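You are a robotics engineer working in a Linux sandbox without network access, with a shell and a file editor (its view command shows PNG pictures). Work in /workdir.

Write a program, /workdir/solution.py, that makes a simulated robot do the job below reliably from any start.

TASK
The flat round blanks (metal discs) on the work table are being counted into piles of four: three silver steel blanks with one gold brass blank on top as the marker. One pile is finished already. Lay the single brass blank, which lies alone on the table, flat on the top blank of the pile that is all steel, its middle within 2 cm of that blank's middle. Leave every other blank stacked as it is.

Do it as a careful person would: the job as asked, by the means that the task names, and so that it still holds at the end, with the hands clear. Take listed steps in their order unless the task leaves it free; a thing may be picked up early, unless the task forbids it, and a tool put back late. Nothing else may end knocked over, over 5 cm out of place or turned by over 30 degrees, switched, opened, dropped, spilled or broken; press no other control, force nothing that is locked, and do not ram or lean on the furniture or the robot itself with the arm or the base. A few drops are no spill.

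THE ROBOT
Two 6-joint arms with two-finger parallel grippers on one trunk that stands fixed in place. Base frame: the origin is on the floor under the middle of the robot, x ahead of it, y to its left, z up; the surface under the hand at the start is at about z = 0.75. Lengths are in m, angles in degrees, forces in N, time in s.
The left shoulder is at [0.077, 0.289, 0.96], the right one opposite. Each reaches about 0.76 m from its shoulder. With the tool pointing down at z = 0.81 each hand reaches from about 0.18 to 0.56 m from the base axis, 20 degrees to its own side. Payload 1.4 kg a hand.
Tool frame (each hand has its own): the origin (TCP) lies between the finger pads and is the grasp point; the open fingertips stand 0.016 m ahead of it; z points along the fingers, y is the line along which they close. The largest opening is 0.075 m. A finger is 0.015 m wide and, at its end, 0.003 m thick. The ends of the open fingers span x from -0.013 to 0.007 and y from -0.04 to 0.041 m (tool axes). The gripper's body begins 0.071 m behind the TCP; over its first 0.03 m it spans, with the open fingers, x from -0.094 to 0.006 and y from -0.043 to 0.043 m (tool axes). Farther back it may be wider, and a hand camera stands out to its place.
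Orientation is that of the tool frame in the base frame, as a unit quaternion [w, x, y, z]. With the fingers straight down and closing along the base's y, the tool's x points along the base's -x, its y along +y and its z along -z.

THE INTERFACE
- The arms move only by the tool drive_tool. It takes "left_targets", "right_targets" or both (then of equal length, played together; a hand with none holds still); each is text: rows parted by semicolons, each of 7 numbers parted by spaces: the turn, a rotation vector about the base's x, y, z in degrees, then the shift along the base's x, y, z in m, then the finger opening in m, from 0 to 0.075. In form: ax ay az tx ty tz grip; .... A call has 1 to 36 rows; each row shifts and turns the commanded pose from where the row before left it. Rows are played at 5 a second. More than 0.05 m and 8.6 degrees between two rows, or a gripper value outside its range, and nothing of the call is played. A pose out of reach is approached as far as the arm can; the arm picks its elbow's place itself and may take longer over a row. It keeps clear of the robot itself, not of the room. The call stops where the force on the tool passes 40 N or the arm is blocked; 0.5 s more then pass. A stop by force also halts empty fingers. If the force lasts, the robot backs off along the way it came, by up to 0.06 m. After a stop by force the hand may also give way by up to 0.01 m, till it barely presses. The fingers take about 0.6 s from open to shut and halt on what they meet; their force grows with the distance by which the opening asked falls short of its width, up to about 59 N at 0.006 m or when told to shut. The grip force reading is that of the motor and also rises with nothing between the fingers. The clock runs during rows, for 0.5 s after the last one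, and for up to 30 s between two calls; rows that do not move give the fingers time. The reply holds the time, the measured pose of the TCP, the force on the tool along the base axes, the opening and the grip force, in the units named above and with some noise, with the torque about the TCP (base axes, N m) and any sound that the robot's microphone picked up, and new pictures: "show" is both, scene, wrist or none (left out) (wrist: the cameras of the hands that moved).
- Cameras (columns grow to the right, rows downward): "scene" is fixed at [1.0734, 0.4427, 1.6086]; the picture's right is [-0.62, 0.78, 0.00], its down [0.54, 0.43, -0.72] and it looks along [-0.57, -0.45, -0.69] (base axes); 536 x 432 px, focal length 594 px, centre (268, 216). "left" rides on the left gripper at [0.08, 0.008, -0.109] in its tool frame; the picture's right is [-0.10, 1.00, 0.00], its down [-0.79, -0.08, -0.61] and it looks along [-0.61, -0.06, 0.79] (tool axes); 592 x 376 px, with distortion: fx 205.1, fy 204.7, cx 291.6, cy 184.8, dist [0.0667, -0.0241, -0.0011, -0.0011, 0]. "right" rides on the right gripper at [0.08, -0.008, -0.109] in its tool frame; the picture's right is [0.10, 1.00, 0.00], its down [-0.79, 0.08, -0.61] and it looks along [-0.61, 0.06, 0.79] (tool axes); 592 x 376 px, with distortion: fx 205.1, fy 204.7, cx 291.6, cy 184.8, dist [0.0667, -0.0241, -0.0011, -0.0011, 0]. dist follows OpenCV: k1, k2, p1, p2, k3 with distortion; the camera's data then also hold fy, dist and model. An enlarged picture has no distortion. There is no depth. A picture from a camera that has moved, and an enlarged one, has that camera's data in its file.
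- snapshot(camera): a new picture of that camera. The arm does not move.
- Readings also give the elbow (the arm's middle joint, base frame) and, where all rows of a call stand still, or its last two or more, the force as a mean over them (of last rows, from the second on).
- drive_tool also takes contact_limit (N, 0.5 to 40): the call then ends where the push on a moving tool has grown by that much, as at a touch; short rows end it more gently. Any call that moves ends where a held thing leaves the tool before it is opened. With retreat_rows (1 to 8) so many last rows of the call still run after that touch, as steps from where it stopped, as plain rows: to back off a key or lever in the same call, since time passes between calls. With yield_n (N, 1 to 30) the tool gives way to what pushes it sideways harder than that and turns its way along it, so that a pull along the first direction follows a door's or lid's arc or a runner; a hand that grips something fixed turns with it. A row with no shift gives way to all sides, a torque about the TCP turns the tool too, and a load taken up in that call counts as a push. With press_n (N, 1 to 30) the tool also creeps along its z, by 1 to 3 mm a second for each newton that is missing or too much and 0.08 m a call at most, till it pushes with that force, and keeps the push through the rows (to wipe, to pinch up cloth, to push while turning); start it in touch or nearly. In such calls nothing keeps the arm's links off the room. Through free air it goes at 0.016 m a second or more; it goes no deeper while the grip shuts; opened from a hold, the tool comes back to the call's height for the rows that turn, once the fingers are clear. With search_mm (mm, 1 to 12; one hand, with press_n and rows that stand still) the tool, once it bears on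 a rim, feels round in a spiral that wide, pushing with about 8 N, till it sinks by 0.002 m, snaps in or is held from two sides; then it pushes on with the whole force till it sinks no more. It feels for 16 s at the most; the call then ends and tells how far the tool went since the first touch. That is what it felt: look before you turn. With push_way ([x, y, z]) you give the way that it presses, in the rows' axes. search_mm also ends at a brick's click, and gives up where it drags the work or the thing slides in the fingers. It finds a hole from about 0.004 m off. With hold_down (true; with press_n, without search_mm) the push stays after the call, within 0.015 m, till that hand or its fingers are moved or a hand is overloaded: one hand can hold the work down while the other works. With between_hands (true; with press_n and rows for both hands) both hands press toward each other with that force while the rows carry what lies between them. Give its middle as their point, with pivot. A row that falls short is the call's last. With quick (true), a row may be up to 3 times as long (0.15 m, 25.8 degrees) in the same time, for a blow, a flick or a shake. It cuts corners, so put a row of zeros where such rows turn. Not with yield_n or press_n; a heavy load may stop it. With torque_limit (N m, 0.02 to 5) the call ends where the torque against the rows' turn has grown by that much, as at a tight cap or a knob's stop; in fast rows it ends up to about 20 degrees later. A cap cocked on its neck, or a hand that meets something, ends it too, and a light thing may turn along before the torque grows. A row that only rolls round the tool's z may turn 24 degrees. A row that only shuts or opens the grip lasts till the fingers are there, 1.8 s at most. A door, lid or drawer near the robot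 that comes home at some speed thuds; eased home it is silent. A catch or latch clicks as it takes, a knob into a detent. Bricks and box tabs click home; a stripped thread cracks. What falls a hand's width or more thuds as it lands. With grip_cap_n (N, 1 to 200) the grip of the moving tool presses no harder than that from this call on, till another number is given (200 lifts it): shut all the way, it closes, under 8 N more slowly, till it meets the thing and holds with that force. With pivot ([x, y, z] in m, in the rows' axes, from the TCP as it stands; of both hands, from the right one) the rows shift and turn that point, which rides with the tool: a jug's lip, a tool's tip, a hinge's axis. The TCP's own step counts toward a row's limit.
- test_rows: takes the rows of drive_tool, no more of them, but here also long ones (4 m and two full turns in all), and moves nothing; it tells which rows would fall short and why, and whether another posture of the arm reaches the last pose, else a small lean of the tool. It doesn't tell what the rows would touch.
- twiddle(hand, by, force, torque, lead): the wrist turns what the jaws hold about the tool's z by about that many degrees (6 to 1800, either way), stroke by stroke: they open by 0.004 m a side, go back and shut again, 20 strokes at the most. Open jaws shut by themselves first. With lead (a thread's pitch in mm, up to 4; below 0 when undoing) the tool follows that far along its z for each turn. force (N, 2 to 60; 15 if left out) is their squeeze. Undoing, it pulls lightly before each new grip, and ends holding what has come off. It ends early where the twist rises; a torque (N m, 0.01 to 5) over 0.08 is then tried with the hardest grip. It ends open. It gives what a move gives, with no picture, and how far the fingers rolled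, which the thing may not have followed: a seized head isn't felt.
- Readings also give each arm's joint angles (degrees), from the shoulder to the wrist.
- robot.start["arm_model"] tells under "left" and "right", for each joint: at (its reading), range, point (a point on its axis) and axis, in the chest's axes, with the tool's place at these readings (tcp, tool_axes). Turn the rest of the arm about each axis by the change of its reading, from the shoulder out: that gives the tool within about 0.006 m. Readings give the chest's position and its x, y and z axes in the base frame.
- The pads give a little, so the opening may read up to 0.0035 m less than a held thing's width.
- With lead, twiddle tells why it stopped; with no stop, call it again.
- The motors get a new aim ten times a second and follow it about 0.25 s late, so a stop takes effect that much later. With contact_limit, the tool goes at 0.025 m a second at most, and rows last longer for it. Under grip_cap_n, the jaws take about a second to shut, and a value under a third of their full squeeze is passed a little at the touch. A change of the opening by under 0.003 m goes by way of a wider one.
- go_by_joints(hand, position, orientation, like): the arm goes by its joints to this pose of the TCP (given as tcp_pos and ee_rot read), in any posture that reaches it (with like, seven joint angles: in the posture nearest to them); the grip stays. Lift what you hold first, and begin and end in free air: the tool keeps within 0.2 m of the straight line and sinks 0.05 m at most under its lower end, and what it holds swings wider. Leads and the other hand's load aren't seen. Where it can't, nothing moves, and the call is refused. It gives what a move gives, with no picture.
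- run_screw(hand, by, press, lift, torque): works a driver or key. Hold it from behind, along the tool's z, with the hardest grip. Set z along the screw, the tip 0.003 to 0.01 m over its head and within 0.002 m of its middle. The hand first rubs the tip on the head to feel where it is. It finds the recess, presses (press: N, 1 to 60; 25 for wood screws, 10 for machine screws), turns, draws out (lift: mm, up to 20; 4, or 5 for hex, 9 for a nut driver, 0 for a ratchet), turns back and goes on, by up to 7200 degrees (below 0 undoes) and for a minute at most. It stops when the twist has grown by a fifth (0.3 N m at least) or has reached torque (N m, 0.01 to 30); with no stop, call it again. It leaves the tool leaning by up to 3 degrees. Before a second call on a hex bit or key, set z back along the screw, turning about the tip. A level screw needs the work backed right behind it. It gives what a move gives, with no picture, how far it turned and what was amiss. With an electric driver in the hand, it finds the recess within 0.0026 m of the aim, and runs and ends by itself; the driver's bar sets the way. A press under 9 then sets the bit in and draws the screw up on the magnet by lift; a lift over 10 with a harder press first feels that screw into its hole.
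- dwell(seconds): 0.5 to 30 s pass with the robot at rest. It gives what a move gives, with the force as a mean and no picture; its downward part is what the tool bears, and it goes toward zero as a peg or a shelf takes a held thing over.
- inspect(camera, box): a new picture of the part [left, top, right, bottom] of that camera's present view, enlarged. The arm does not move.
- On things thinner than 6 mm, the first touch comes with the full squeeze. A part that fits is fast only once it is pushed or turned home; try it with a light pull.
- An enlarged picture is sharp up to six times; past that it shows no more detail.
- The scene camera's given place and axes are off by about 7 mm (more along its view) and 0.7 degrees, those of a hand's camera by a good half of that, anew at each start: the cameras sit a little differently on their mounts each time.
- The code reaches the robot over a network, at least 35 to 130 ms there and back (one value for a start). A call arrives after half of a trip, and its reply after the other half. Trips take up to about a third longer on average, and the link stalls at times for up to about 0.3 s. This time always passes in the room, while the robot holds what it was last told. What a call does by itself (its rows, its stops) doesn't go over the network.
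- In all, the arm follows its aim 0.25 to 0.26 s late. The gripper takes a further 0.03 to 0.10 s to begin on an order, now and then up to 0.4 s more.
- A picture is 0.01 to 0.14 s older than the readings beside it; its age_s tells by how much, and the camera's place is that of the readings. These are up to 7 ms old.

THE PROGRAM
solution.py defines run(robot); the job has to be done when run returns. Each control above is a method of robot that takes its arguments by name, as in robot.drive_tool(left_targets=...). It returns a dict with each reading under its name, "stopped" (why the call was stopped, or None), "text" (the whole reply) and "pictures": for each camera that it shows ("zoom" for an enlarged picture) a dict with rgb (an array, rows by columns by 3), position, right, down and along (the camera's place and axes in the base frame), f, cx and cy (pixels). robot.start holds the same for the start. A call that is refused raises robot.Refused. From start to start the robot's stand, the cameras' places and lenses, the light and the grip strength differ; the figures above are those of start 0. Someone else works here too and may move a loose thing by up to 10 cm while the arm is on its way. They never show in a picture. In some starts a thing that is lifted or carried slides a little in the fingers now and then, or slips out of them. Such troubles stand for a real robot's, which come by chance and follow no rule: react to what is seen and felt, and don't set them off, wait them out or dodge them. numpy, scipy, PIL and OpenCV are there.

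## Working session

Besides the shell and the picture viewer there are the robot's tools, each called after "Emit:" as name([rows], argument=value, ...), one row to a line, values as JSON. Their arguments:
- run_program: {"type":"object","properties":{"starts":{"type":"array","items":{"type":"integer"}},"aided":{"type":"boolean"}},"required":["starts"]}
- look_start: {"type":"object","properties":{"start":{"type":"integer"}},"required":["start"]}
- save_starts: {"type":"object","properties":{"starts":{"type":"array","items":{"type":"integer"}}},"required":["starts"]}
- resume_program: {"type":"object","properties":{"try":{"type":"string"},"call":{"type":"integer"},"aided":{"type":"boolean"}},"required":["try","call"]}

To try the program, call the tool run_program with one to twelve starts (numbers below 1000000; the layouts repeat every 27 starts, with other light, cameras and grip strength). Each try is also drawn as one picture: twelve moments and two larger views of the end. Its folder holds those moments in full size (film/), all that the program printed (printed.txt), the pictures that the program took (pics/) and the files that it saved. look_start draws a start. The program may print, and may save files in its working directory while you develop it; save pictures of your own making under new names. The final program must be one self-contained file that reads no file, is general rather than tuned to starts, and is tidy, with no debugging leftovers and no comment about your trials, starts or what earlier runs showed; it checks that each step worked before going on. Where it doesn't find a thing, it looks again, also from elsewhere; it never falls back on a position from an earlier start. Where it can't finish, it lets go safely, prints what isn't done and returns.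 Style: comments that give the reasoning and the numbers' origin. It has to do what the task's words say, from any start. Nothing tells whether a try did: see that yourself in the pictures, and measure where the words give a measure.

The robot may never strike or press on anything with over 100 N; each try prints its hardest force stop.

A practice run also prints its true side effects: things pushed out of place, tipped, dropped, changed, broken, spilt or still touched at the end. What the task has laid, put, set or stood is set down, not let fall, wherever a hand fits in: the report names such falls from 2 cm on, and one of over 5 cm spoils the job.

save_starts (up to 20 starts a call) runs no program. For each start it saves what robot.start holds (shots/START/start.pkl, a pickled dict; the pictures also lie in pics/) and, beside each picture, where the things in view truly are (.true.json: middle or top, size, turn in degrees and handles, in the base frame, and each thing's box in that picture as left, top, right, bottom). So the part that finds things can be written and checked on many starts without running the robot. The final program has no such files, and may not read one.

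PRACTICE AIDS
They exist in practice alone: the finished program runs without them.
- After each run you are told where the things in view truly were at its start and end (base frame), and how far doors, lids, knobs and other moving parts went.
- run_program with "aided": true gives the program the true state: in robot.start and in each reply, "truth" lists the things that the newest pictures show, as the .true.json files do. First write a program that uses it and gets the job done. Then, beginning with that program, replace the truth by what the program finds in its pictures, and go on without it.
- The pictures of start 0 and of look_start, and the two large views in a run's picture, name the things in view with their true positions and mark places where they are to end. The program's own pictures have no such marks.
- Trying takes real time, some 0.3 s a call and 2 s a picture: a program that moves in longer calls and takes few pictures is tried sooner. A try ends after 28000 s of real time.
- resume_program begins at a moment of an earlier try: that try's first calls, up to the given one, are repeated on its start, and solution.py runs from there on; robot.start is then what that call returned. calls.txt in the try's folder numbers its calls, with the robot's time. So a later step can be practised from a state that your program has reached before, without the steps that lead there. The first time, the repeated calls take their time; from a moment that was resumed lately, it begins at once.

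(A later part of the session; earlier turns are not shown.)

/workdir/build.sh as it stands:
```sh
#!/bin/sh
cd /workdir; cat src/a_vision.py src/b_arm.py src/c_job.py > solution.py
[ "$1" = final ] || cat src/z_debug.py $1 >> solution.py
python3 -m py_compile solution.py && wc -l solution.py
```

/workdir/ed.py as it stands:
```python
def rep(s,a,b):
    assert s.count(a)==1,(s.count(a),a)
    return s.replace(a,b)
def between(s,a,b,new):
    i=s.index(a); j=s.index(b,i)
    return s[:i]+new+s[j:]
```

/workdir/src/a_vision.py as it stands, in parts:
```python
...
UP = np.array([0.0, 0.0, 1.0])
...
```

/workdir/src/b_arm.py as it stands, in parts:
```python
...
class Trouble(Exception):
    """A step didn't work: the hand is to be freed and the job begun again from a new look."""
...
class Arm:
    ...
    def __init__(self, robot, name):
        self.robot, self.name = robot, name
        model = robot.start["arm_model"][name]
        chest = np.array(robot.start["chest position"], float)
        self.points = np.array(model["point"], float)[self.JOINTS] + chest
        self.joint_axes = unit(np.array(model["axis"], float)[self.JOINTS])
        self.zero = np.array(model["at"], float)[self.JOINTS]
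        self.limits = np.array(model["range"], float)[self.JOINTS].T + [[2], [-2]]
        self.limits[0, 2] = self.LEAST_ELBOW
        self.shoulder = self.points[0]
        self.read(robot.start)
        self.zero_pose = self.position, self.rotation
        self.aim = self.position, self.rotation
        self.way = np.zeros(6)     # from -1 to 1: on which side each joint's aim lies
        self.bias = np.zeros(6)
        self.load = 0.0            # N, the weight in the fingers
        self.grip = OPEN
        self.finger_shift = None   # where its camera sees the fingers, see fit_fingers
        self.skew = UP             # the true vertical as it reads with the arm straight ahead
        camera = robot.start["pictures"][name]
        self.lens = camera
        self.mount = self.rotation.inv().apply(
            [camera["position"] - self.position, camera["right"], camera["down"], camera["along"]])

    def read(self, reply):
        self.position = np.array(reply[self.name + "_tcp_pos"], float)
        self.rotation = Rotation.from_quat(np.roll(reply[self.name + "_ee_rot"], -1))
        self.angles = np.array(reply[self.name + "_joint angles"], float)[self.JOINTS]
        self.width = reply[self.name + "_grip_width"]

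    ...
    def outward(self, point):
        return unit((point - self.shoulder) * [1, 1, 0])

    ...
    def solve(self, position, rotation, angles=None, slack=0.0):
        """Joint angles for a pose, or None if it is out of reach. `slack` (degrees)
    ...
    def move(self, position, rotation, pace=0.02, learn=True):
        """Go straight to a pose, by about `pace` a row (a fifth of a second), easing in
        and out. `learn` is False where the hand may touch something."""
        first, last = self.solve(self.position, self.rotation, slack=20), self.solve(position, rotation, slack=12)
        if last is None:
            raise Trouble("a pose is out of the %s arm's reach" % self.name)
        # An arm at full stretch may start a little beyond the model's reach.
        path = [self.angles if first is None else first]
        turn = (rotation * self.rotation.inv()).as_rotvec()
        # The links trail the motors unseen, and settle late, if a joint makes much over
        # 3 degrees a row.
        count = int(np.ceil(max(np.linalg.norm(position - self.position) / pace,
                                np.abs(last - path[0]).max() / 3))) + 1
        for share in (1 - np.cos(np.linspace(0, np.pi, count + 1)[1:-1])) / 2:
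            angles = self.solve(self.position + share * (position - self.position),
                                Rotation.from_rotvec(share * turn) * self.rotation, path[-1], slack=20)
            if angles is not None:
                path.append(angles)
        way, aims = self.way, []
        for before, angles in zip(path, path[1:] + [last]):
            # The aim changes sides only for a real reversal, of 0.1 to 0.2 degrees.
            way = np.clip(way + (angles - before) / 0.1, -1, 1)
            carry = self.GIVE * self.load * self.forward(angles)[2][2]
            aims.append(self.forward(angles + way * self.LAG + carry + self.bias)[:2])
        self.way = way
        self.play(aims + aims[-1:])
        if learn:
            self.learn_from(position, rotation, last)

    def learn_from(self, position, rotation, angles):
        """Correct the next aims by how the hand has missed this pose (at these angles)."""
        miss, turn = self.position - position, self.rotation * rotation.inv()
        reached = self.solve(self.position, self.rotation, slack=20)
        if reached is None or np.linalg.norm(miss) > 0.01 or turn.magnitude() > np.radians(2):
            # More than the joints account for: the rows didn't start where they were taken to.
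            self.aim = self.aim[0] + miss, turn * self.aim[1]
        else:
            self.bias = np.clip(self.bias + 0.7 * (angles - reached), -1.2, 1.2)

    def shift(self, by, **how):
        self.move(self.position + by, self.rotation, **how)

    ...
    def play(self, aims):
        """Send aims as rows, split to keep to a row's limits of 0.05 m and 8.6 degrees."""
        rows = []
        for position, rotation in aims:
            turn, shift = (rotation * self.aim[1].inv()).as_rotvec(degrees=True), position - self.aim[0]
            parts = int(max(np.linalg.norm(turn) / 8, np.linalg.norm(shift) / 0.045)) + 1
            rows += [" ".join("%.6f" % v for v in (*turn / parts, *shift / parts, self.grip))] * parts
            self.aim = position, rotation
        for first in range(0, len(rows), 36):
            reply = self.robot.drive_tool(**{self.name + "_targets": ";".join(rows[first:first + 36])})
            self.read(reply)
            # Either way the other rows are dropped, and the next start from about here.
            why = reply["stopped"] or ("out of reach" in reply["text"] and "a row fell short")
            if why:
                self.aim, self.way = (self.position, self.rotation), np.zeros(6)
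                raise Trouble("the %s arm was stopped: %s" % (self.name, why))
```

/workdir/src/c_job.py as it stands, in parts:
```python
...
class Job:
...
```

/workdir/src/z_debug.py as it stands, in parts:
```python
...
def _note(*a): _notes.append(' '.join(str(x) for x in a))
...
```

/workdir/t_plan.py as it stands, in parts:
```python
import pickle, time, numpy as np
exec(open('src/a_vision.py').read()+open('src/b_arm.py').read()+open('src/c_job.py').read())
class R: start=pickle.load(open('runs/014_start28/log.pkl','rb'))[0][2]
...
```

```bash
cd /workdir && python3 - <<'E'
from ed import *
s=open('src/b_arm.py').read()
s=between(s,"        if learn:\n            self.learn_from","    def shift(self",'''        reached = self.solve(self.position, self.rotation, slack=20)
        if learn and self.aim_guessed:    # the miss is the error of that guess
            self.aim = self.aim[0] + self.position - position, self.rotation * rotation.inv() * self.aim[1]
            self.aim_guessed = False
        elif learn and reached is not None:
            self.bias = np.clip(self.bias + 0.7 * (last - reached), -1.2, 1.2)

''')
s=s[:s.index("            # Either way the other rows")]+'''            # Both drop the other rows. After a stop the next start from the measured pose,
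            # after a row that fell short from somewhere near it.
            fell_short = "out of reach" in reply["text"]
            if reply["stopped"] or fell_short:
                self.aim, self.way = (self.position, self.rotation), np.zeros(6)
                self.aim_guessed = not reply["stopped"]
                raise Trouble("the %s arm was stopped: %s" % (self.name, reply["stopped"] or "out of reach"))
'''
s=rep(s,"""        self.aim = self.position, self.rotation
        self.way = np.zeros(6) ""","""        self.aim = self.position, self.rotation    # the pose from which the next row starts
        self.aim_guessed = False
        self.way = np.zeros(6) """)
open('src/b_arm.py','w').write(s)
E
cat src/a_vision.py
```

```text
"""Lay the lone brass blank on the all-steel pile.

The scene camera tells roughly where blank and pile are. All fine work is steered by
the hand's camera, which sees fingertips, blank and pile in one picture, so that the
errors of the arm's readings cancel. The pile lies beyond the reach of a hand that
points straight down: the hand leans outward, and takes the blank with the same lean
that it needs at the pile, so that the blank stays level.

Lengths are in m and angles in degrees; places are in the base frame as the readings
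give it, unless a comment says otherwise.
"""
from collections import namedtuple

import cv2
import numpy as np
from scipy.ndimage import map_coordinates
from scipy.spatial.transform import Rotation

UP = np.array([0.0, 0.0, 1.0])
TABLE_Z = 0.75        # from the robot's description; the hand's camera refines it
RADIUS = 0.025        # a blank is a disc 50 mm across ...
THICK = 0.0117        # ... and 11.7 mm thick
PILE_HEIGHT = 3 * THICK

# The fingers, in the tool frame (from the gripper's description). On a hand that leans
# outward, the corner of the fingers' ends on the camera's side is their lowest point.
OPEN = 0.075
TIP = np.array([0.007, 0.0, 0.016])
# One open finger's outline as the hand's camera sees it: up the back, over the tip,
# along the end and down the far edge of the pad. The other finger is its mirror image.
FINGER_OUTLINE = np.array([[0.0057, 0.0465, -0.0097], [0.007, 0.0408, 0.016],
                           [0.007, 0.0378, 0.016], [-0.005, 0.0378, 0.016],
                           [-0.011, 0.0378, 0.005]])

Blank = namedtuple("Blank", "centre normal")


def unit(v):
    return v / np.linalg.norm(v, axis=-1, keepdims=True)


def level_distance(a, b):
    return float(np.linalg.norm((a - b)[:2]))


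def turn_between(a, b):
    """The shortest rotation that takes direction a to direction b."""
    return Rotation.align_vectors([b], [a])[0]


def best_of(fits):
    """Of pairs of a thing and its score, the one that scores highest."""
    return max(fits, key=lambda fit: fit[1], default=(None, 0))


def slant_of(blank, up=UP):
    return float(np.degrees(np.arccos(min(abs(blank.normal @ up), 1))))


def is_tipped(blank):
    """A flat blank reads as slanted by up to 8 degrees; one edge up on another makes 14."""
    return slant_of(blank) > 11


def half_height(slant):
    """From the middle of a slanted blank down to its lowest point."""
    return THICK / 2 * abs(np.cos(np.radians(slant))) + RADIUS * abs(np.sin(np.radians(slant)))


def rest_height(blank):
    """How high a blank's middle is above what it rests on."""
    return half_height(slant_of(blank) if is_tipped(blank) else 0)


# --------------------------------------------------------------------------- seeing

class Camera:
    """A camera's place and lens."""

    def __init__(self, picture):
        self.origin = np.array(picture["position"], float)
        self.axes = unit(np.array([picture[k] for k in ("right", "down", "along")], float))
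        self.focal = np.array([picture["f"], picture.get("fy", picture["f"])], float)
        self.middle = np.array([picture["cx"], picture["cy"]], float)
        self.size = np.array(np.shape(picture["rgb"])[1::-1])
        self.distortion = np.array(picture.get("dist", np.zeros(5)), float)

    def project(self, points):
        local = (points - self.origin) @ self.axes.T
        return local[..., :2] / np.maximum(local[..., 2:], 1e-3) * self.focal + self.middle

    def ray(self, pixels):
        """Directions through pixels, scaled to one metre of depth."""
        return (pixels - self.middle) / self.focal @ self.axes[:2] + self.axes[2]

    def at_height(self, points, z):
        """Where the lines of sight to points meet the height z."""
        sight = points - self.origin
        return self.origin + sight * (z - self.origin[2]) / sight[..., 2:]

    def pixel_size(self, point):
        return max(float((point - self.origin) @ self.axes[2]), 0.01) / self.focal[0]

    def sight_axes(self, point):
        """Two directions across the line of sight to a point, and one along it. The last
        is longer, by as much as a step that way changes the picture of a blank less."""
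        sight = point - self.origin
        side = unit(np.cross(sight, self.axes[1]))
        return np.array([side, np.cross(unit(sight), side), sight / (1.2 * RADIUS)])

    def holds(self, pixels):
        return np.all((pixels >= 1) & (pixels <= self.size - 2), axis=-1)

    def box_around(self, point, extent):
        """The part of the camera's own picture to enlarge, to see `extent` (m) above
        and below a point; None if the point is out of view."""
        flat = (self.project(point) - self.middle) / self.focal
        square = flat @ flat
        if square > 3:    # beyond the picture's corners the lens model doesn't hold
            return None
        pixel = self.middle + self.focal * flat * np.polyval([*self.distortion[1::-1], 1], square)
        if not self.holds(pixel):
            return None
        # Things look larger toward the edge of a wide picture; six times is the sharpest.
        share = np.clip(2 * extent * np.sqrt(1 + square) / self.pixel_size(point) / self.size[1], 1 / 6, 1)
        corner = np.clip(pixel - share * self.size / 2, 0, (1 - share) * self.size)
        return [int(v) for v in (*corner, *(corner + share * self.size))]


class View(Camera):
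    """One picture, freed of distortion."""

    def __init__(self, picture):
        super().__init__(picture)
        rgb = np.asarray(picture["rgb"], np.float32)
        if self.distortion.any():
            lens = np.diag([*self.focal, 1.0])
            lens[:2, 2] = self.middle
            maps = cv2.initUndistortRectifyMap(lens, self.distortion, None, lens,
                                               tuple(map(int, self.size)), cv2.CV_32FC1)
            rgb = cv2.remap(rgb, *maps, cv2.INTER_LINEAR, borderMode=cv2.BORDER_REPLICATE)
        self.grey = rgb.mean(axis=2)
        # Yellowness is the lead of red over blue, as a share of the brightness. Most of
        # a picture is grey, so its median is the colour cast. Brass has about 0.3, and
        # its green lies nearer to its red than that of rust or red paint does.
        red, green, blue = cv2.split(cv2.GaussianBlur(rgb, (0, 0), 0.7))
        total = red + green + blue + 15
        self.yellow, greenish = ((part - blue) / total - np.median((part - blue) / total)
                                 for part in (red, green))
        self.gold = (self.yellow > 0.12) & (greenish > 0.35 * self.yellow)
        self.glare = (red > 235) & (green > 215)
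        self.brass = cv2.morphologyEx(self.gold.astype(np.uint8), cv2.MORPH_OPEN, np.ones((3, 3)))
        self._slopes = {}

    def mark_brass(self, blank):
        """Take only this blank for brass from now on. Steel close to it mirrors its gold."""
        rims = np.vstack([arc(0, 2 * np.pi, z, 33, RADIUS) for z in (-THICK / 2, THICK / 2)])
        pixels = self.project(blank.centre + rims @ disc_axes(self, *blank))
        self.brass = cv2.fillConvexPoly(np.zeros_like(self.brass), cv2.convexHull(np.int32(pixels.round())), 1)
        self._slopes = {}

    @staticmethod
    def sample(image, pixels):
        return map_coordinates(image, [pixels[..., 1], pixels[..., 0]], order=1, mode="nearest")

    def share(self, mask, points):
        """The share of these points that fall on the mask."""
        return float(self.sample(mask.astype(np.float32), self.project(points)).mean())

    def slopes(self, blur, of_brass):
        """Gradients after a blur (pixels), levelled off toward 1 so that faint edges count
        like glaring ones, while the grain (the median gradient) counts little. Brass shows
        by brightness or by colour; in the search for anything else its edges are left out."""
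        key = round(max(blur, 0.7), 1), of_brass
        if key not in self._slopes:
            fields = []
            # Brass against the table is a step of 0.3 in yellowness or some 60 grey levels.
            for image in (self.grey, 200 * self.yellow)[:1 + of_brass]:
                field = np.array(np.gradient(cv2.GaussianBlur(image, (0, 0), key[0]))[::-1])
                strength = np.hypot(*field)
                fields.append(field / (strength + (8 if of_brass else 3) * np.median(strength) + 0.05))
            if not of_brass:
                fields[0] *= cv2.dilate(self.brass, np.ones((2 * int(key[0]) + 3,) * 2)) == 0
            self._slopes[key] = fields
        return self._slopes[key]

    def match(self, strokes, blur, signed=False, of_brass=False):
        """How well edges run along strokes in space (..., stroke, its two ends, xyz): about
        0 for clutter, toward 1 for a match. A signed stroke must have the brighter side on
        its right in the picture. The blur is in m at the strokes' place."""
        first, last = np.moveaxis(self.project(strokes), -2, 0)
        pixels, along = (first + last) / 2, unit(last - first + 1e-9)
        blur /= self.pixel_size(strokes[..., 0, 0, :].reshape(-1, 3).mean(axis=0))
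        scores = []
        for field in self.slopes(blur, of_brass):
            gx, gy = (self.sample(image, pixels) for image in field)
            across = gy * along[..., 0] - gx * along[..., 1]
            astray = np.abs(gx * along[..., 0] + gy * along[..., 1])
            scores.append(np.where(signed, across, np.abs(across)) - astray)
        return (np.mean(scores, axis=0) * self.holds(pixels)).mean(axis=-1)


def lattice(*ranges):
    """All combinations of values from the ranges, one a row."""
    return np.stack(np.meshgrid(*ranges, indexing="ij"), -1).reshape(-1, len(ranges))


def span(half, step):
    """Values from about -half to half, with 0 among them."""
    return step * np.arange(-round(half / step), round(half / step) + 1)


def peaks(points, scores, apart, count):
    """The best few points that lie apart from each other."""
    found = []
    while len(found) < count and len(points):
        found.append(points[scores.argmax()])
        keep = np.linalg.norm(points - found[-1], axis=1) > apart
        points, scores = points[keep], scores[keep]
    return found


def search(score, tries, axes, blur, last_blur):
    """The best x and its score(xs, blur): score all tries on a blurred picture, then
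    climb from the best few along the axes, on ever sharper pictures."""
    scores = np.concatenate([score(part, blur) for part in np.array_split(tries, len(tries) // 2000 + 1)])
    steps = lattice(*[(0, -1, 1)] * len(axes)) @ axes
    results = []
    for x in peaks(tries, scores, 4 * blur, 6):
        for level in np.geomspace(blur, last_blur, 3):
            for stride in (level, level / 3):
                for _ in range(8):
                    scores = score(x + stride * steps, level)
                    x = x + stride * steps[scores.argmax()]
                    if scores.argmax() == 0:
                        break
        results.append((x, float(scores.max())))
    return best_of(results)


def disc_axes(view, centres, normals):
    """Axes of discs: toward the camera in their plane, sideways, and their normal."""
    toward = view.origin - centres
    toward = unit(toward - np.sum(toward * normals, -1, keepdims=True) * normals)
    return np.stack([toward, np.cross(normals, toward), np.broadcast_to(normals, toward.shape)], -2)


def on_discs(view, strokes, centres, normals):
    """Strokes given in a disc's axes, for discs at each of the centres."""
    points = centres[:, None] + strokes.reshape(-1, 3) @ disc_axes(view, centres, normals)
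    return points.reshape(len(centres), -1, 2, 3)


def arc(first, last, height, count, radius):
    """Points of a rim in a disc's axes, between two angles (radians; 0 faces the camera)."""
    angles = np.linspace(first, last, count)
    return np.c_[radius * np.cos(angles), radius * np.sin(angles), np.full(count, height)]


def strokes_of(*lines):
    return np.concatenate([np.stack([line[:-1], line[1:]], axis=1) for line in lines])


def cylinder_strokes(view, centre, normal, top, foot, seams):
    """Visible edges of blanks between two heights, in a disc's axes: the top rim (28
    strokes), both flanks, and last the near half of a rim at each seam (12 each)."""
    distance = np.linalg.norm(np.cross(view.origin - centre, normal))
    flank = np.arccos(min(RADIUS / distance, 0.9))    # where the line of sight grazes
    rim = RADIUS - 0.0004                             # the edges are a little rounded
    heights = np.linspace(foot + 0.001, top - 0.001, 9)
    flanks = [np.vstack([arc(angle, angle, z, 1, RADIUS) for z in heights]) for angle in (-flank, flank)]
    return strokes_of(arc(0, 2 * np.pi, top, 29, rim), *flanks,
                      *(arc(0.2 - flank, flank - 0.2, z, 13, rim) for z in seams))


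def face_points(view, top, normal):
    """Points spread over the top face of a disc."""
    rings = np.vstack([arc(0, 6, 0, 12, share * RADIUS) for share in (0.2, 0.5, 0.8)])
    return top + rings @ disc_axes(view, top, normal)


def fit_blank(view, guess, spread, slant):
    """Fit a brass blank to the edges within `spread` of a guess, its normal free by about
    `slant` degrees. The known size gives the distance and the rims' shape gives the slant.
    Returns the blank, its normal toward the camera, and its score: 0 if it isn't gold."""
    strokes = cylinder_strokes(view, *guess, THICK / 2, -THICK / 2, [-THICK / 2])
    flank = strokes_of(*(arc(-1.1, 1.1, z, 4, RADIUS) for z in (-THICK / 3, THICK / 3)))
    sight, across = view.sight_axes(guess.centre), disc_axes(view, *guess)[:2]
    pixel, rise = view.pixel_size(guess.centre), RADIUS * np.radians(slant)
    blur = max(0.001, spread / 8, rise / 12, 1.2 * pixel)
    gold = cv2.GaussianBlur(view.gold.astype(np.float32), (0, 0), 1)

    def blanks(x):    # all five numbers are about the shift that they give to the rim
        centres = guess.centre + x[..., :3] @ sight
        normals = Rotation.from_rotvec(x[..., 3:] @ across / RADIUS).apply(guess.normal)
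        return centres, normals * np.sign(np.sum((view.origin - centres) * normals, -1, keepdims=True))

    def gold_flank(x):
        return view.sample(gold, view.project(on_discs(view, flank, *blanks(x)))).mean(axis=(1, 2))

    def score(x, level):
        # The rims look alike; asking for a gold flank tells them apart. A fit that is
        # much too small and far could cling to any speck.
        return (view.match(on_discs(view, strokes, *blanks(x)), level, of_brass=True)
                - 0.4 * np.maximum(0.8 - gold_flank(x), 0) - (x[:, 2] > 0.4 * RADIUS))

    shifts, slants = span(spread, 1.5 * blur), span(rise, 1.5 * blur)
    tries = lattice(shifts, shifts, span(spread / 3, 1.5 * blur), slants, slants)
    x, match = search(score, tries, np.eye(5)[:5 if slant else 3], blur, max(0.0003, 0.7 * pixel))
    blank = Blank(*blanks(x))
    # Seen from low down the top face mirrors the room and loses its colour, but the flank
    # keeps it; seen from high up the flank is too narrow. So either may vouch for brass.
    face = face_points(view, blank.centre + THICK / 2 * blank.normal, blank.normal)
    return blank, match * (max(gold_flank(x[None])[0], view.share(view.gold, face)) > 0.55)


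def fit_tipped_blank(view, centre):
    """Fit a brass blank that may lean any way. Its rim looks the same with the normal
    mirrored in the line of sight, so both are tried."""
    rough, _ = fit_blank(view, Blank(centre, UP), RADIUS, 90)
    sight = unit(view.origin - rough.centre)
    mirrored = 2 * (rough.normal @ sight) * sight - rough.normal
    return best_of(fit_blank(view, Blank(rough.centre, normal), 0.006, 7) for normal in (rough.normal, mirrored))


def gold_spots(view):
    """Where each gold patch would be, were it a blank: first by its size, then if it lay
    on the table (which also holds when part of it is hidden). Glare bleaches a blank's
    top, so glare counts where it adjoins gold."""
    glare = cv2.morphologyEx(view.glare.astype(np.uint8), cv2.MORPH_OPEN, np.ones((5, 5)))
    mask = cv2.morphologyEx(view.gold | glare, cv2.MORPH_CLOSE, np.ones((5, 5)))
    borders, _ = cv2.findContours(mask, cv2.RETR_EXTERNAL, cv2.CHAIN_APPROX_NONE)
    for border in sorted(borders, key=cv2.contourArea, reverse=True):
        patch = cv2.drawContours(np.zeros_like(mask), [border], -1, 1, cv2.FILLED) > 0
        if patch.sum() < 60:
            break
        middle, sides, _ = cv2.minAreaRect(border)
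        ray = view.ray(np.array(middle))
        if view.gold[patch].mean() > 0.08 and ray[2] < -0.02:
            by_size = view.origin + ray * 2 * RADIUS * view.focal[0] / (max(sides) + 1)
            yield by_size, view.at_height(by_size, TABLE_Z + THICK / 2)


def pile_scores(view, tops, normal, blur, height=PILE_HEIGHT, seams=(-THICK, -2 * THICK)):
    """How much places look like the middle of a pile's top. Steel is about as grey as the
    table, but the seams always show: a bright rounded edge under the dark foot of the
    next blank."""
    strokes = cylinder_strokes(view, tops.mean(axis=0), normal, 0, -height, seams)
    is_seam = np.arange(len(strokes)) >= len(strokes) - 12 * len(seams)
    return view.match(on_discs(view, strokes, tops, normal), blur, is_seam)


def fit_pile(view, guess, normal, spread, height_spread, **shape):
    """The middle of the pile's top near a guess, and its score."""
    sight = view.sight_axes(guess)

    def allowed(x):    # keeping to the heights asked, the fit can't take one seam for the next
        shift = x @ sight
        return (np.abs(shift[:, 2]) <= height_spread) & (np.hypot(*shift.T[:2]) <= 1.3 * spread)

    def score(x, blur):
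        return pile_scores(view, guess + x @ sight, normal, blur, **shape) - ~allowed(x)

    pixel = view.pixel_size(guess)
    blur, depth = max(0.0008, pixel), 1.3 * spread / np.linalg.norm(sight[2])
    tries = lattice(span(spread, 2 * blur), span(spread + height_spread, blur), span(depth, blur))
    x, match = search(score, tries[allowed(tries)], np.eye(3), blur, max(0.00035, 0.7 * pixel))
    return guess + x @ sight, match


def pile_spots(view, heights, wanted):
    """Likely tops of piles of three in a whole picture, the best first."""
    rays = view.ray(lattice(*(np.arange(0.0, size, 2) for size in view.size)))
    sights = view.origin + rays[rays[:, 2] < -0.15]
    found = []
    for z in heights:
        tops = view.at_height(sights, z)
        tops = tops[wanted(tops)]
        if not len(tops):
            continue
        # The seams are too fine for the first, coarse pass: it goes by rim and flanks.
        blur = 1.2 * view.pixel_size(tops.mean(axis=0))
        scores = np.concatenate([pile_scores(view, part, UP, blur, seams=())
                                 for part in np.array_split(tops, len(tops) // 3000 + 1)])
        for top in peaks(tops, scores, 0.01, 20):
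            near = top + view.pixel_size(top) * lattice(span(3, 0.5), span(3, 0.5), [0])
            scores = pile_scores(view, near, UP, 0)
            found.append((*near[scores.argmax()], scores.max()))
    found = np.reshape(found, (-1, 4))
    return peaks(found[:, :3], found[:, 3], RADIUS, 5)


def fit_fingers(view, position, rotation):
    """How far (tool frame) the open fingers seem to lie from their place, because the
    camera sits a little off on its mount, and the score of the match."""
    line = np.vstack([np.linspace(a, b, count, endpoint=False) for a, b, count
                      in zip(FINGER_OUTLINE, FINGER_OUTLINE[1:], (12, 4, 5, 5))])
    strokes = strokes_of(line, (line * [1, -1, 1])[::-1]) @ rotation.as_matrix().T + position

    def score(shifts, blur):    # the fingers are darker than what lies behind them
        return view.match(strokes + shifts[:, None, None], blur, signed=True)

    # The mount is off by about 4 mm; search twice as far.
    tries = lattice(*[span(0.008, 0.0013)] * 3)
    shift, match = search(score, tries, view.sight_axes(position), 0.0008, 0.0003)
    return rotation.inv().apply(shift), match
```

```bash
cd /workdir && cat > h_blind.py <<'E'

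# Practice only: the scene camera shows nothing; and once, the arm is sent beyond its reach.
_bs = Job.blank_seen_by
Job.blank_seen_by = lambda s, c: None if c == 'scene' else _bs(s, c)
_mp = Job.measure_pile
Job.measure_pile = lambda s, c, n: (None, 0) if c == 'scene' else _mp(s, c, n)
_lu = Job.line_up
_once = {}
def _lu2(s, blank):
    if not _once:
        _once['x'] = 1
        a = s.arm
        a.shift(0.03 * UP)
        p, R = a.aim
        _note('TESTPUSH')
        a.play([(p + k * 0.012 * a.outward(p), R) for k in range(1, 30)])
    return _lu(s, blank)
Job.line_up = _lu2
E
./build.sh h_blind.py
```

```text
1216 solution.py
```

Emit:
run_program(starts=[30,31,32], aided=true)

```text
start 30: the program ran to its end; ended at 202 s after 108 calls; force stops 0; side effects: none; picture: runs/018_start30/film.png
truly, at the start (base frame, m): brass blank middle [0.516, -0.092, 0.756], turned -135.0 degrees; steel blank middle [0.651, 0.014, 0.779], turned -135.0 degrees; white measure button middle [0.414, -0.443, 0.776], slid to -0.0 (shut 0.0, open 0.004); gauge probe middle [0.506, -0.484, 0.975], slid to 0.0 (shut 0.0, open 0.11); green wheel button middle [0.332, -0.537, 0.814], slid to -0.0 (shut 0.0, open 0.004); third table drawer middle [0.21, -0.385, 0.63], slid to 0.0 (shut 0.0, open 0.34); second table drawer middle [0.561, -0.033, 0.63], slid to 0.0 (shut 0.0, open 0.34); steel blank middle [0.651, 0.014, 0.767], turned -135.0 degrees; steel blank middle [0.651, 0.014, 0.756], turned -135.0 degrees; red stop button middle [0.293, -0.576, 0.814], slid to -0.0 (shut 0.0, open 0.004)
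truly, at the end (base frame, m): brass blank middle [0.649, 0.013, 0.791], turned -124.0 degrees; steel blank middle [0.651, 0.014, 0.779], turned -135.0 degrees; steel blank middle [0.651, 0.014, 0.767], turned -135.0 degrees; steel blank middle [0.651, 0.014, 0.756], turned -135.0 degrees; second table drawer middle [0.561, -0.033, 0.63], slid to 0.0 (shut 0.0, open 0.34); white measure button middle [0.414, -0.443, 0.776], slid to -0.0 (shut 0.0, open 0.004); green wheel button middle [0.332, -0.537, 0.814], slid to -0.0 (shut 0.0, open 0.004); red stop button middle [0.293, -0.576, 0.814], slid to -0.0 (shut 0.0, open 0.004); brass blank middle [0.863, 0.057, 0.791], turned -135.0 degrees; steel blank middle [0.863, 0.057, 0.779], turned -135.0 degrees; steel blank middle [0.863, 0.057, 0.767], turned -135.0 degrees; blue cycle button middle [0.255, -0.615, 0.814], slid to -0.0 (shut 0.0, open 0.004); steel blank middle [0.863, 0.057, 0.756], turned -135.0 degrees; aluminium bearing housing middle [0.806, -0.127, 0.775], turned -117.0 degrees; third table drawer middle [0.21, -0.385, 0.63], slid to 0.0 (shut 0.0, open 0.34); yellow reset button middle [0.296, -0.657, 0.814], slid to -0.0 (shut 0.0, open 0.004)
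truly, parts that move: white measure button slides from 0 (shut) to 4 (open) mm: -0 at the start, -0 to -0 on the way, -0 at the end; gauge probe slides from 0 (shut) to 110 (open) mm: 0 at the start, 0 to 0 on the way, 0 at the end; green wheel button slides from 0 (shut) to 4 (open) mm: -0 at the start, -0 to -0 on the way, -0 at the end; third table drawer slides from 0 (shut) to 340 (open) mm: 0 at the start, 0 to 0 on the way, 0 at the end; second table drawer slides from 0 (shut) to 340 (open) mm: 0 at the start, 0 to 0 on the way, 0 at the end; red stop button slides from 0 (shut) to 4 (open) mm: -0 at the start, -0 to -0 on the way, -0 at the end; blue cycle button slides from 0 (shut) to 4 (open) mm: -0 at the start, -0 to -0 on the way, -0 at the end; yellow reset button slides from 0 (shut) to 4 (open) mm: -0 at the start, -0 to -0 on the way, -0 at the end
Trouble: neither hand can get at the brass blank
Trouble: the left arm was stopped: out of reach
Trouble: the left arm was stopped: stopped in row 1 (left hand): the held thing left the tool; the commanded pose is now the measured one
Trouble: the left arm was stopped: stopped in row 6 (left hand): the held thing left the tool; the commanded pose is now the measured one
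The brass blank lies on the steel pile.

start 31: the program ran to its end; ended at 620 s after 282 calls; force stops 0; side effects: none; picture: runs/018_start31/film.png
truly, at the start (base frame, m): brass blank middle [0.516, -0.021, 0.756], turned -135.0 degrees; steel blank middle [0.651, 0.085, 0.779], turned -135.0 degrees; white measure button middle [0.414, -0.372, 0.776], slid to -0.0 (shut 0.0, open 0.004); gauge probe middle [0.506, -0.414, 0.975], slid to 0.0 (shut 0.0, open 0.11); steel blank middle [0.651, 0.085, 0.767], turned -135.0 degrees; steel blank middle [0.651, 0.085, 0.756], turned -135.0 degrees; green wheel button middle [0.332, -0.467, 0.814], slid to -0.0 (shut 0.0, open 0.004); second table drawer middle [0.561, 0.038, 0.63], slid to 0.0 (shut 0.0, open 0.34); third table drawer middle [0.21, -0.314, 0.63], slid to 0.0 (shut 0.0, open 0.34); red stop button middle [0.293, -0.506, 0.814], slid to -0.0 (shut 0.0, open 0.004); blue cycle button middle [0.255, -0.544, 0.814], slid to -0.0 (shut 0.0, open 0.004)
truly, at the end (base frame, m): brass blank middle [0.658, 0.09, 0.791], turned 124.0 degrees; steel blank middle [0.658, 0.089, 0.779], turned -135.0 degrees; steel blank middle [0.651, 0.085, 0.767], turned -135.0 degrees; steel blank middle [0.651, 0.085, 0.756], turned -135.0 degrees; green wheel button middle [0.332, -0.467, 0.814], slid to -0.0 (shut 0.0, open 0.004); gauge probe middle [0.506, -0.414, 0.975], slid to 0.0 (shut 0.0, open 0.11); second table drawer middle [0.561, 0.038, 0.63], slid to 0.0 (shut 0.0, open 0.34); white measure button middle [0.414, -0.372, 0.776], slid to -0.0 (shut 0.0, open 0.004); red stop button middle [0.293, -0.506, 0.814], slid to -0.0 (shut 0.0, open 0.004); blue cycle button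 middle [0.255, -0.544, 0.814], slid to -0.0 (shut 0.0, open 0.004); yellow reset button middle [0.296, -0.586, 0.814], slid to -0.0 (shut 0.0, open 0.004); hatch switch middle [0.205, -0.594, 0.822], turned to 0.0 degrees (shut 0.0, open 90.0); brass blank middle [0.863, 0.127, 0.791], turned -135.0 degrees; steel blank middle [0.863, 0.127, 0.779], turned -135.0 degrees; steel blank middle [0.863, 0.127, 0.767], turned -135.0 degrees; aluminium bearing housing middle [0.806, -0.057, 0.775], turned -117.0 degrees
truly, parts that move: white measure button slides from 0 (shut) to 4 (open) mm: -0 at the start, -0 to -0 on the way, -0 at the end; gauge probe slides from 0 (shut) to 110 (open) mm: 0 at the start, 0 to 0 on the way, 0 at the end; green wheel button slides from 0 (shut) to 4 (open) mm: -0 at the start, -0 to -0 on the way, -0 at the end; second table drawer slides from 0 (shut) to 340 (open) mm: 0 at the start, 0 to 0 on the way, 0 at the end; third table drawer slides from 0 (shut) to 340 (open) mm: 0 at the start, 0 to 0 on the way, 0 at the end; red stop button slides from 0 (shut) to 4 (open) mm: -0 at the start, -0 to -0 on the way, -0 at the end; blue cycle button slides from 0 (shut) to 4 (open) mm: -0 at the start, -0 to -0 on the way, -0 at the end; yellow reset button slides from 0 (shut) to 4 (open) mm: -0 at the start, -0 to -0 on the way, -0 at the end
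Trouble: the left arm was stopped: out of reach
Trouble: the left arm was stopped: stopped in row 6 (left hand): the held thing left the tool; the commanded pose is now the measured one
Trouble: the left arm was stopped: stopped in row 9 (left hand): the held thing left the tool; the commanded pose is now the measured one
Trouble: held as it is, the brass blank does not reach the pile
Trouble: held as it is, the brass blank does not reach the pile
Trouble: the left arm was stopped: stopped in row 6 (left hand): the held thing left the tool; the commanded pose is now the measured one
Trouble: the left arm was stopped: stopped in row 8 (left hand): the held thing left the tool; the commanded pose is now the measured one
Trouble: the pile is not seen where it was
Trouble: the left arm was stopped: stopped in row 9 (left hand): the held thing left the tool; the commanded pose is now the measured one
Trouble: the brass blank is not seen lying flat on the pile's middle
Trouble: the brass blank lies neither on the table nor on the pile
Trouble: the brass blank lies neither on the table nor on the pile
Trouble: the brass blank lies neither on the table nor on the pile
Trouble: the brass blank lies neither on the table nor on the pile
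Trouble: the brass blank lies neither on the table nor on the pile
Not done: the brass blank is not known to lie on the steel pile; the brass blank lies neither on the table nor on the pile

start 32: the program ran to its end; ended at 137 s after 82 calls; force stops 0; side effects: none; picture: runs/018_start32/film.png
truly, at the start (base frame, m): brass blank middle [0.481, -0.057, 0.756], turned -135.0 degrees; steel blank middle [0.615, 0.049, 0.779], turned -135.0 degrees; white measure button middle [0.379, -0.407, 0.776], slid to -0.0 (shut 0.0, open 0.004); gauge probe middle [0.47, -0.449, 0.975], slid to 0.0 (shut 0.0, open 0.11); steel blank middle [0.615, 0.049, 0.767], turned -135.0 degrees; steel blank middle [0.615, 0.049, 0.756], turned -135.0 degrees; second table drawer middle [0.526, 0.002, 0.63], slid to 0.0 (shut 0.0, open 0.34); green wheel button middle [0.297, -0.502, 0.814], slid to -0.0 (shut 0.0, open 0.004); third table drawer middle [0.174, -0.349, 0.63], slid to 0.0 (shut 0.0, open 0.34); red stop button middle [0.258, -0.541, 0.814], slid to -0.0 (shut 0.0, open 0.004); aluminium bearing housing middle [0.771, -0.092, 0.775], turned -117.0 degrees
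truly, at the end (base frame, m): brass blank middle [0.616, 0.051, 0.791], turned -119.0 degrees; steel blank middle [0.615, 0.049, 0.779], turned -135.0 degrees; steel blank middle [0.615, 0.049, 0.767], turned -135.0 degrees; steel blank middle [0.615, 0.049, 0.756], turned -135.0 degrees; gauge probe middle [0.47, -0.449, 0.975], slid to 0.0 (shut 0.0, open 0.11); second table drawer middle [0.526, 0.002, 0.63], slid to 0.0 (shut 0.0, open 0.34); white measure button middle [0.379, -0.407, 0.776], slid to -0.0 (shut 0.0, open 0.004); green wheel button middle [0.297, -0.502, 0.814], slid to -0.0 (shut 0.0, open 0.004); red stop button middle [0.258, -0.541, 0.814], slid to -0.0 (shut 0.0, open 0.004); brass blank middle [0.827, 0.092, 0.791], turned -135.0 degrees; blue cycle button middle [0.219, -0.58, 0.814], slid to -0.0 (shut 0.0, open 0.004); steel blank middle [0.827, 0.092, 0.779], turned -135.0 degrees; steel blank middle [0.827, 0.092, 0.767], turned -135.0 degrees; steel blank middle [0.827, 0.092, 0.756], turned -135.0 degrees; aluminium bearing housing middle [0.771, -0.092, 0.775], turned -117.0 degrees; yellow reset button middle [0.261, -0.622, 0.814], slid to -0.0 (shut 0.0, open 0.004)
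truly, parts that move: white measure button slides from 0 (shut) to 4 (open) mm: -0 at the start, -0 to -0 on the way, -0 at the end; gauge probe slides from 0 (shut) to 110 (open) mm: 0 at the start, 0 to 0 on the way, 0 at the end; second table drawer slides from 0 (shut) to 340 (open) mm: 0 at the start, 0 to 0 on the way, 0 at the end; green wheel button slides from 0 (shut) to 4 (open) mm: -0 at the start, -0 to -0 on the way, -0 at the end; third table drawer slides from 0 (shut) to 340 (open) mm: 0 at the start, 0 to 0 on the way, 0 at the end; red stop button slides from 0 (shut) to 4 (open) mm: -0 at the start, -0 to -0 on the way, -0 at the end; blue cycle button slides from 0 (shut) to 4 (open) mm: -0 at the start, -0 to -0 on the way, -0 at the end; yellow reset button slides from 0 (shut) to 4 (open) mm: -0 at the start, -0 to -0 on the way, -0 at the end
Trouble: the right arm was stopped: out of reach
The brass blank lies on the steel pile.
```

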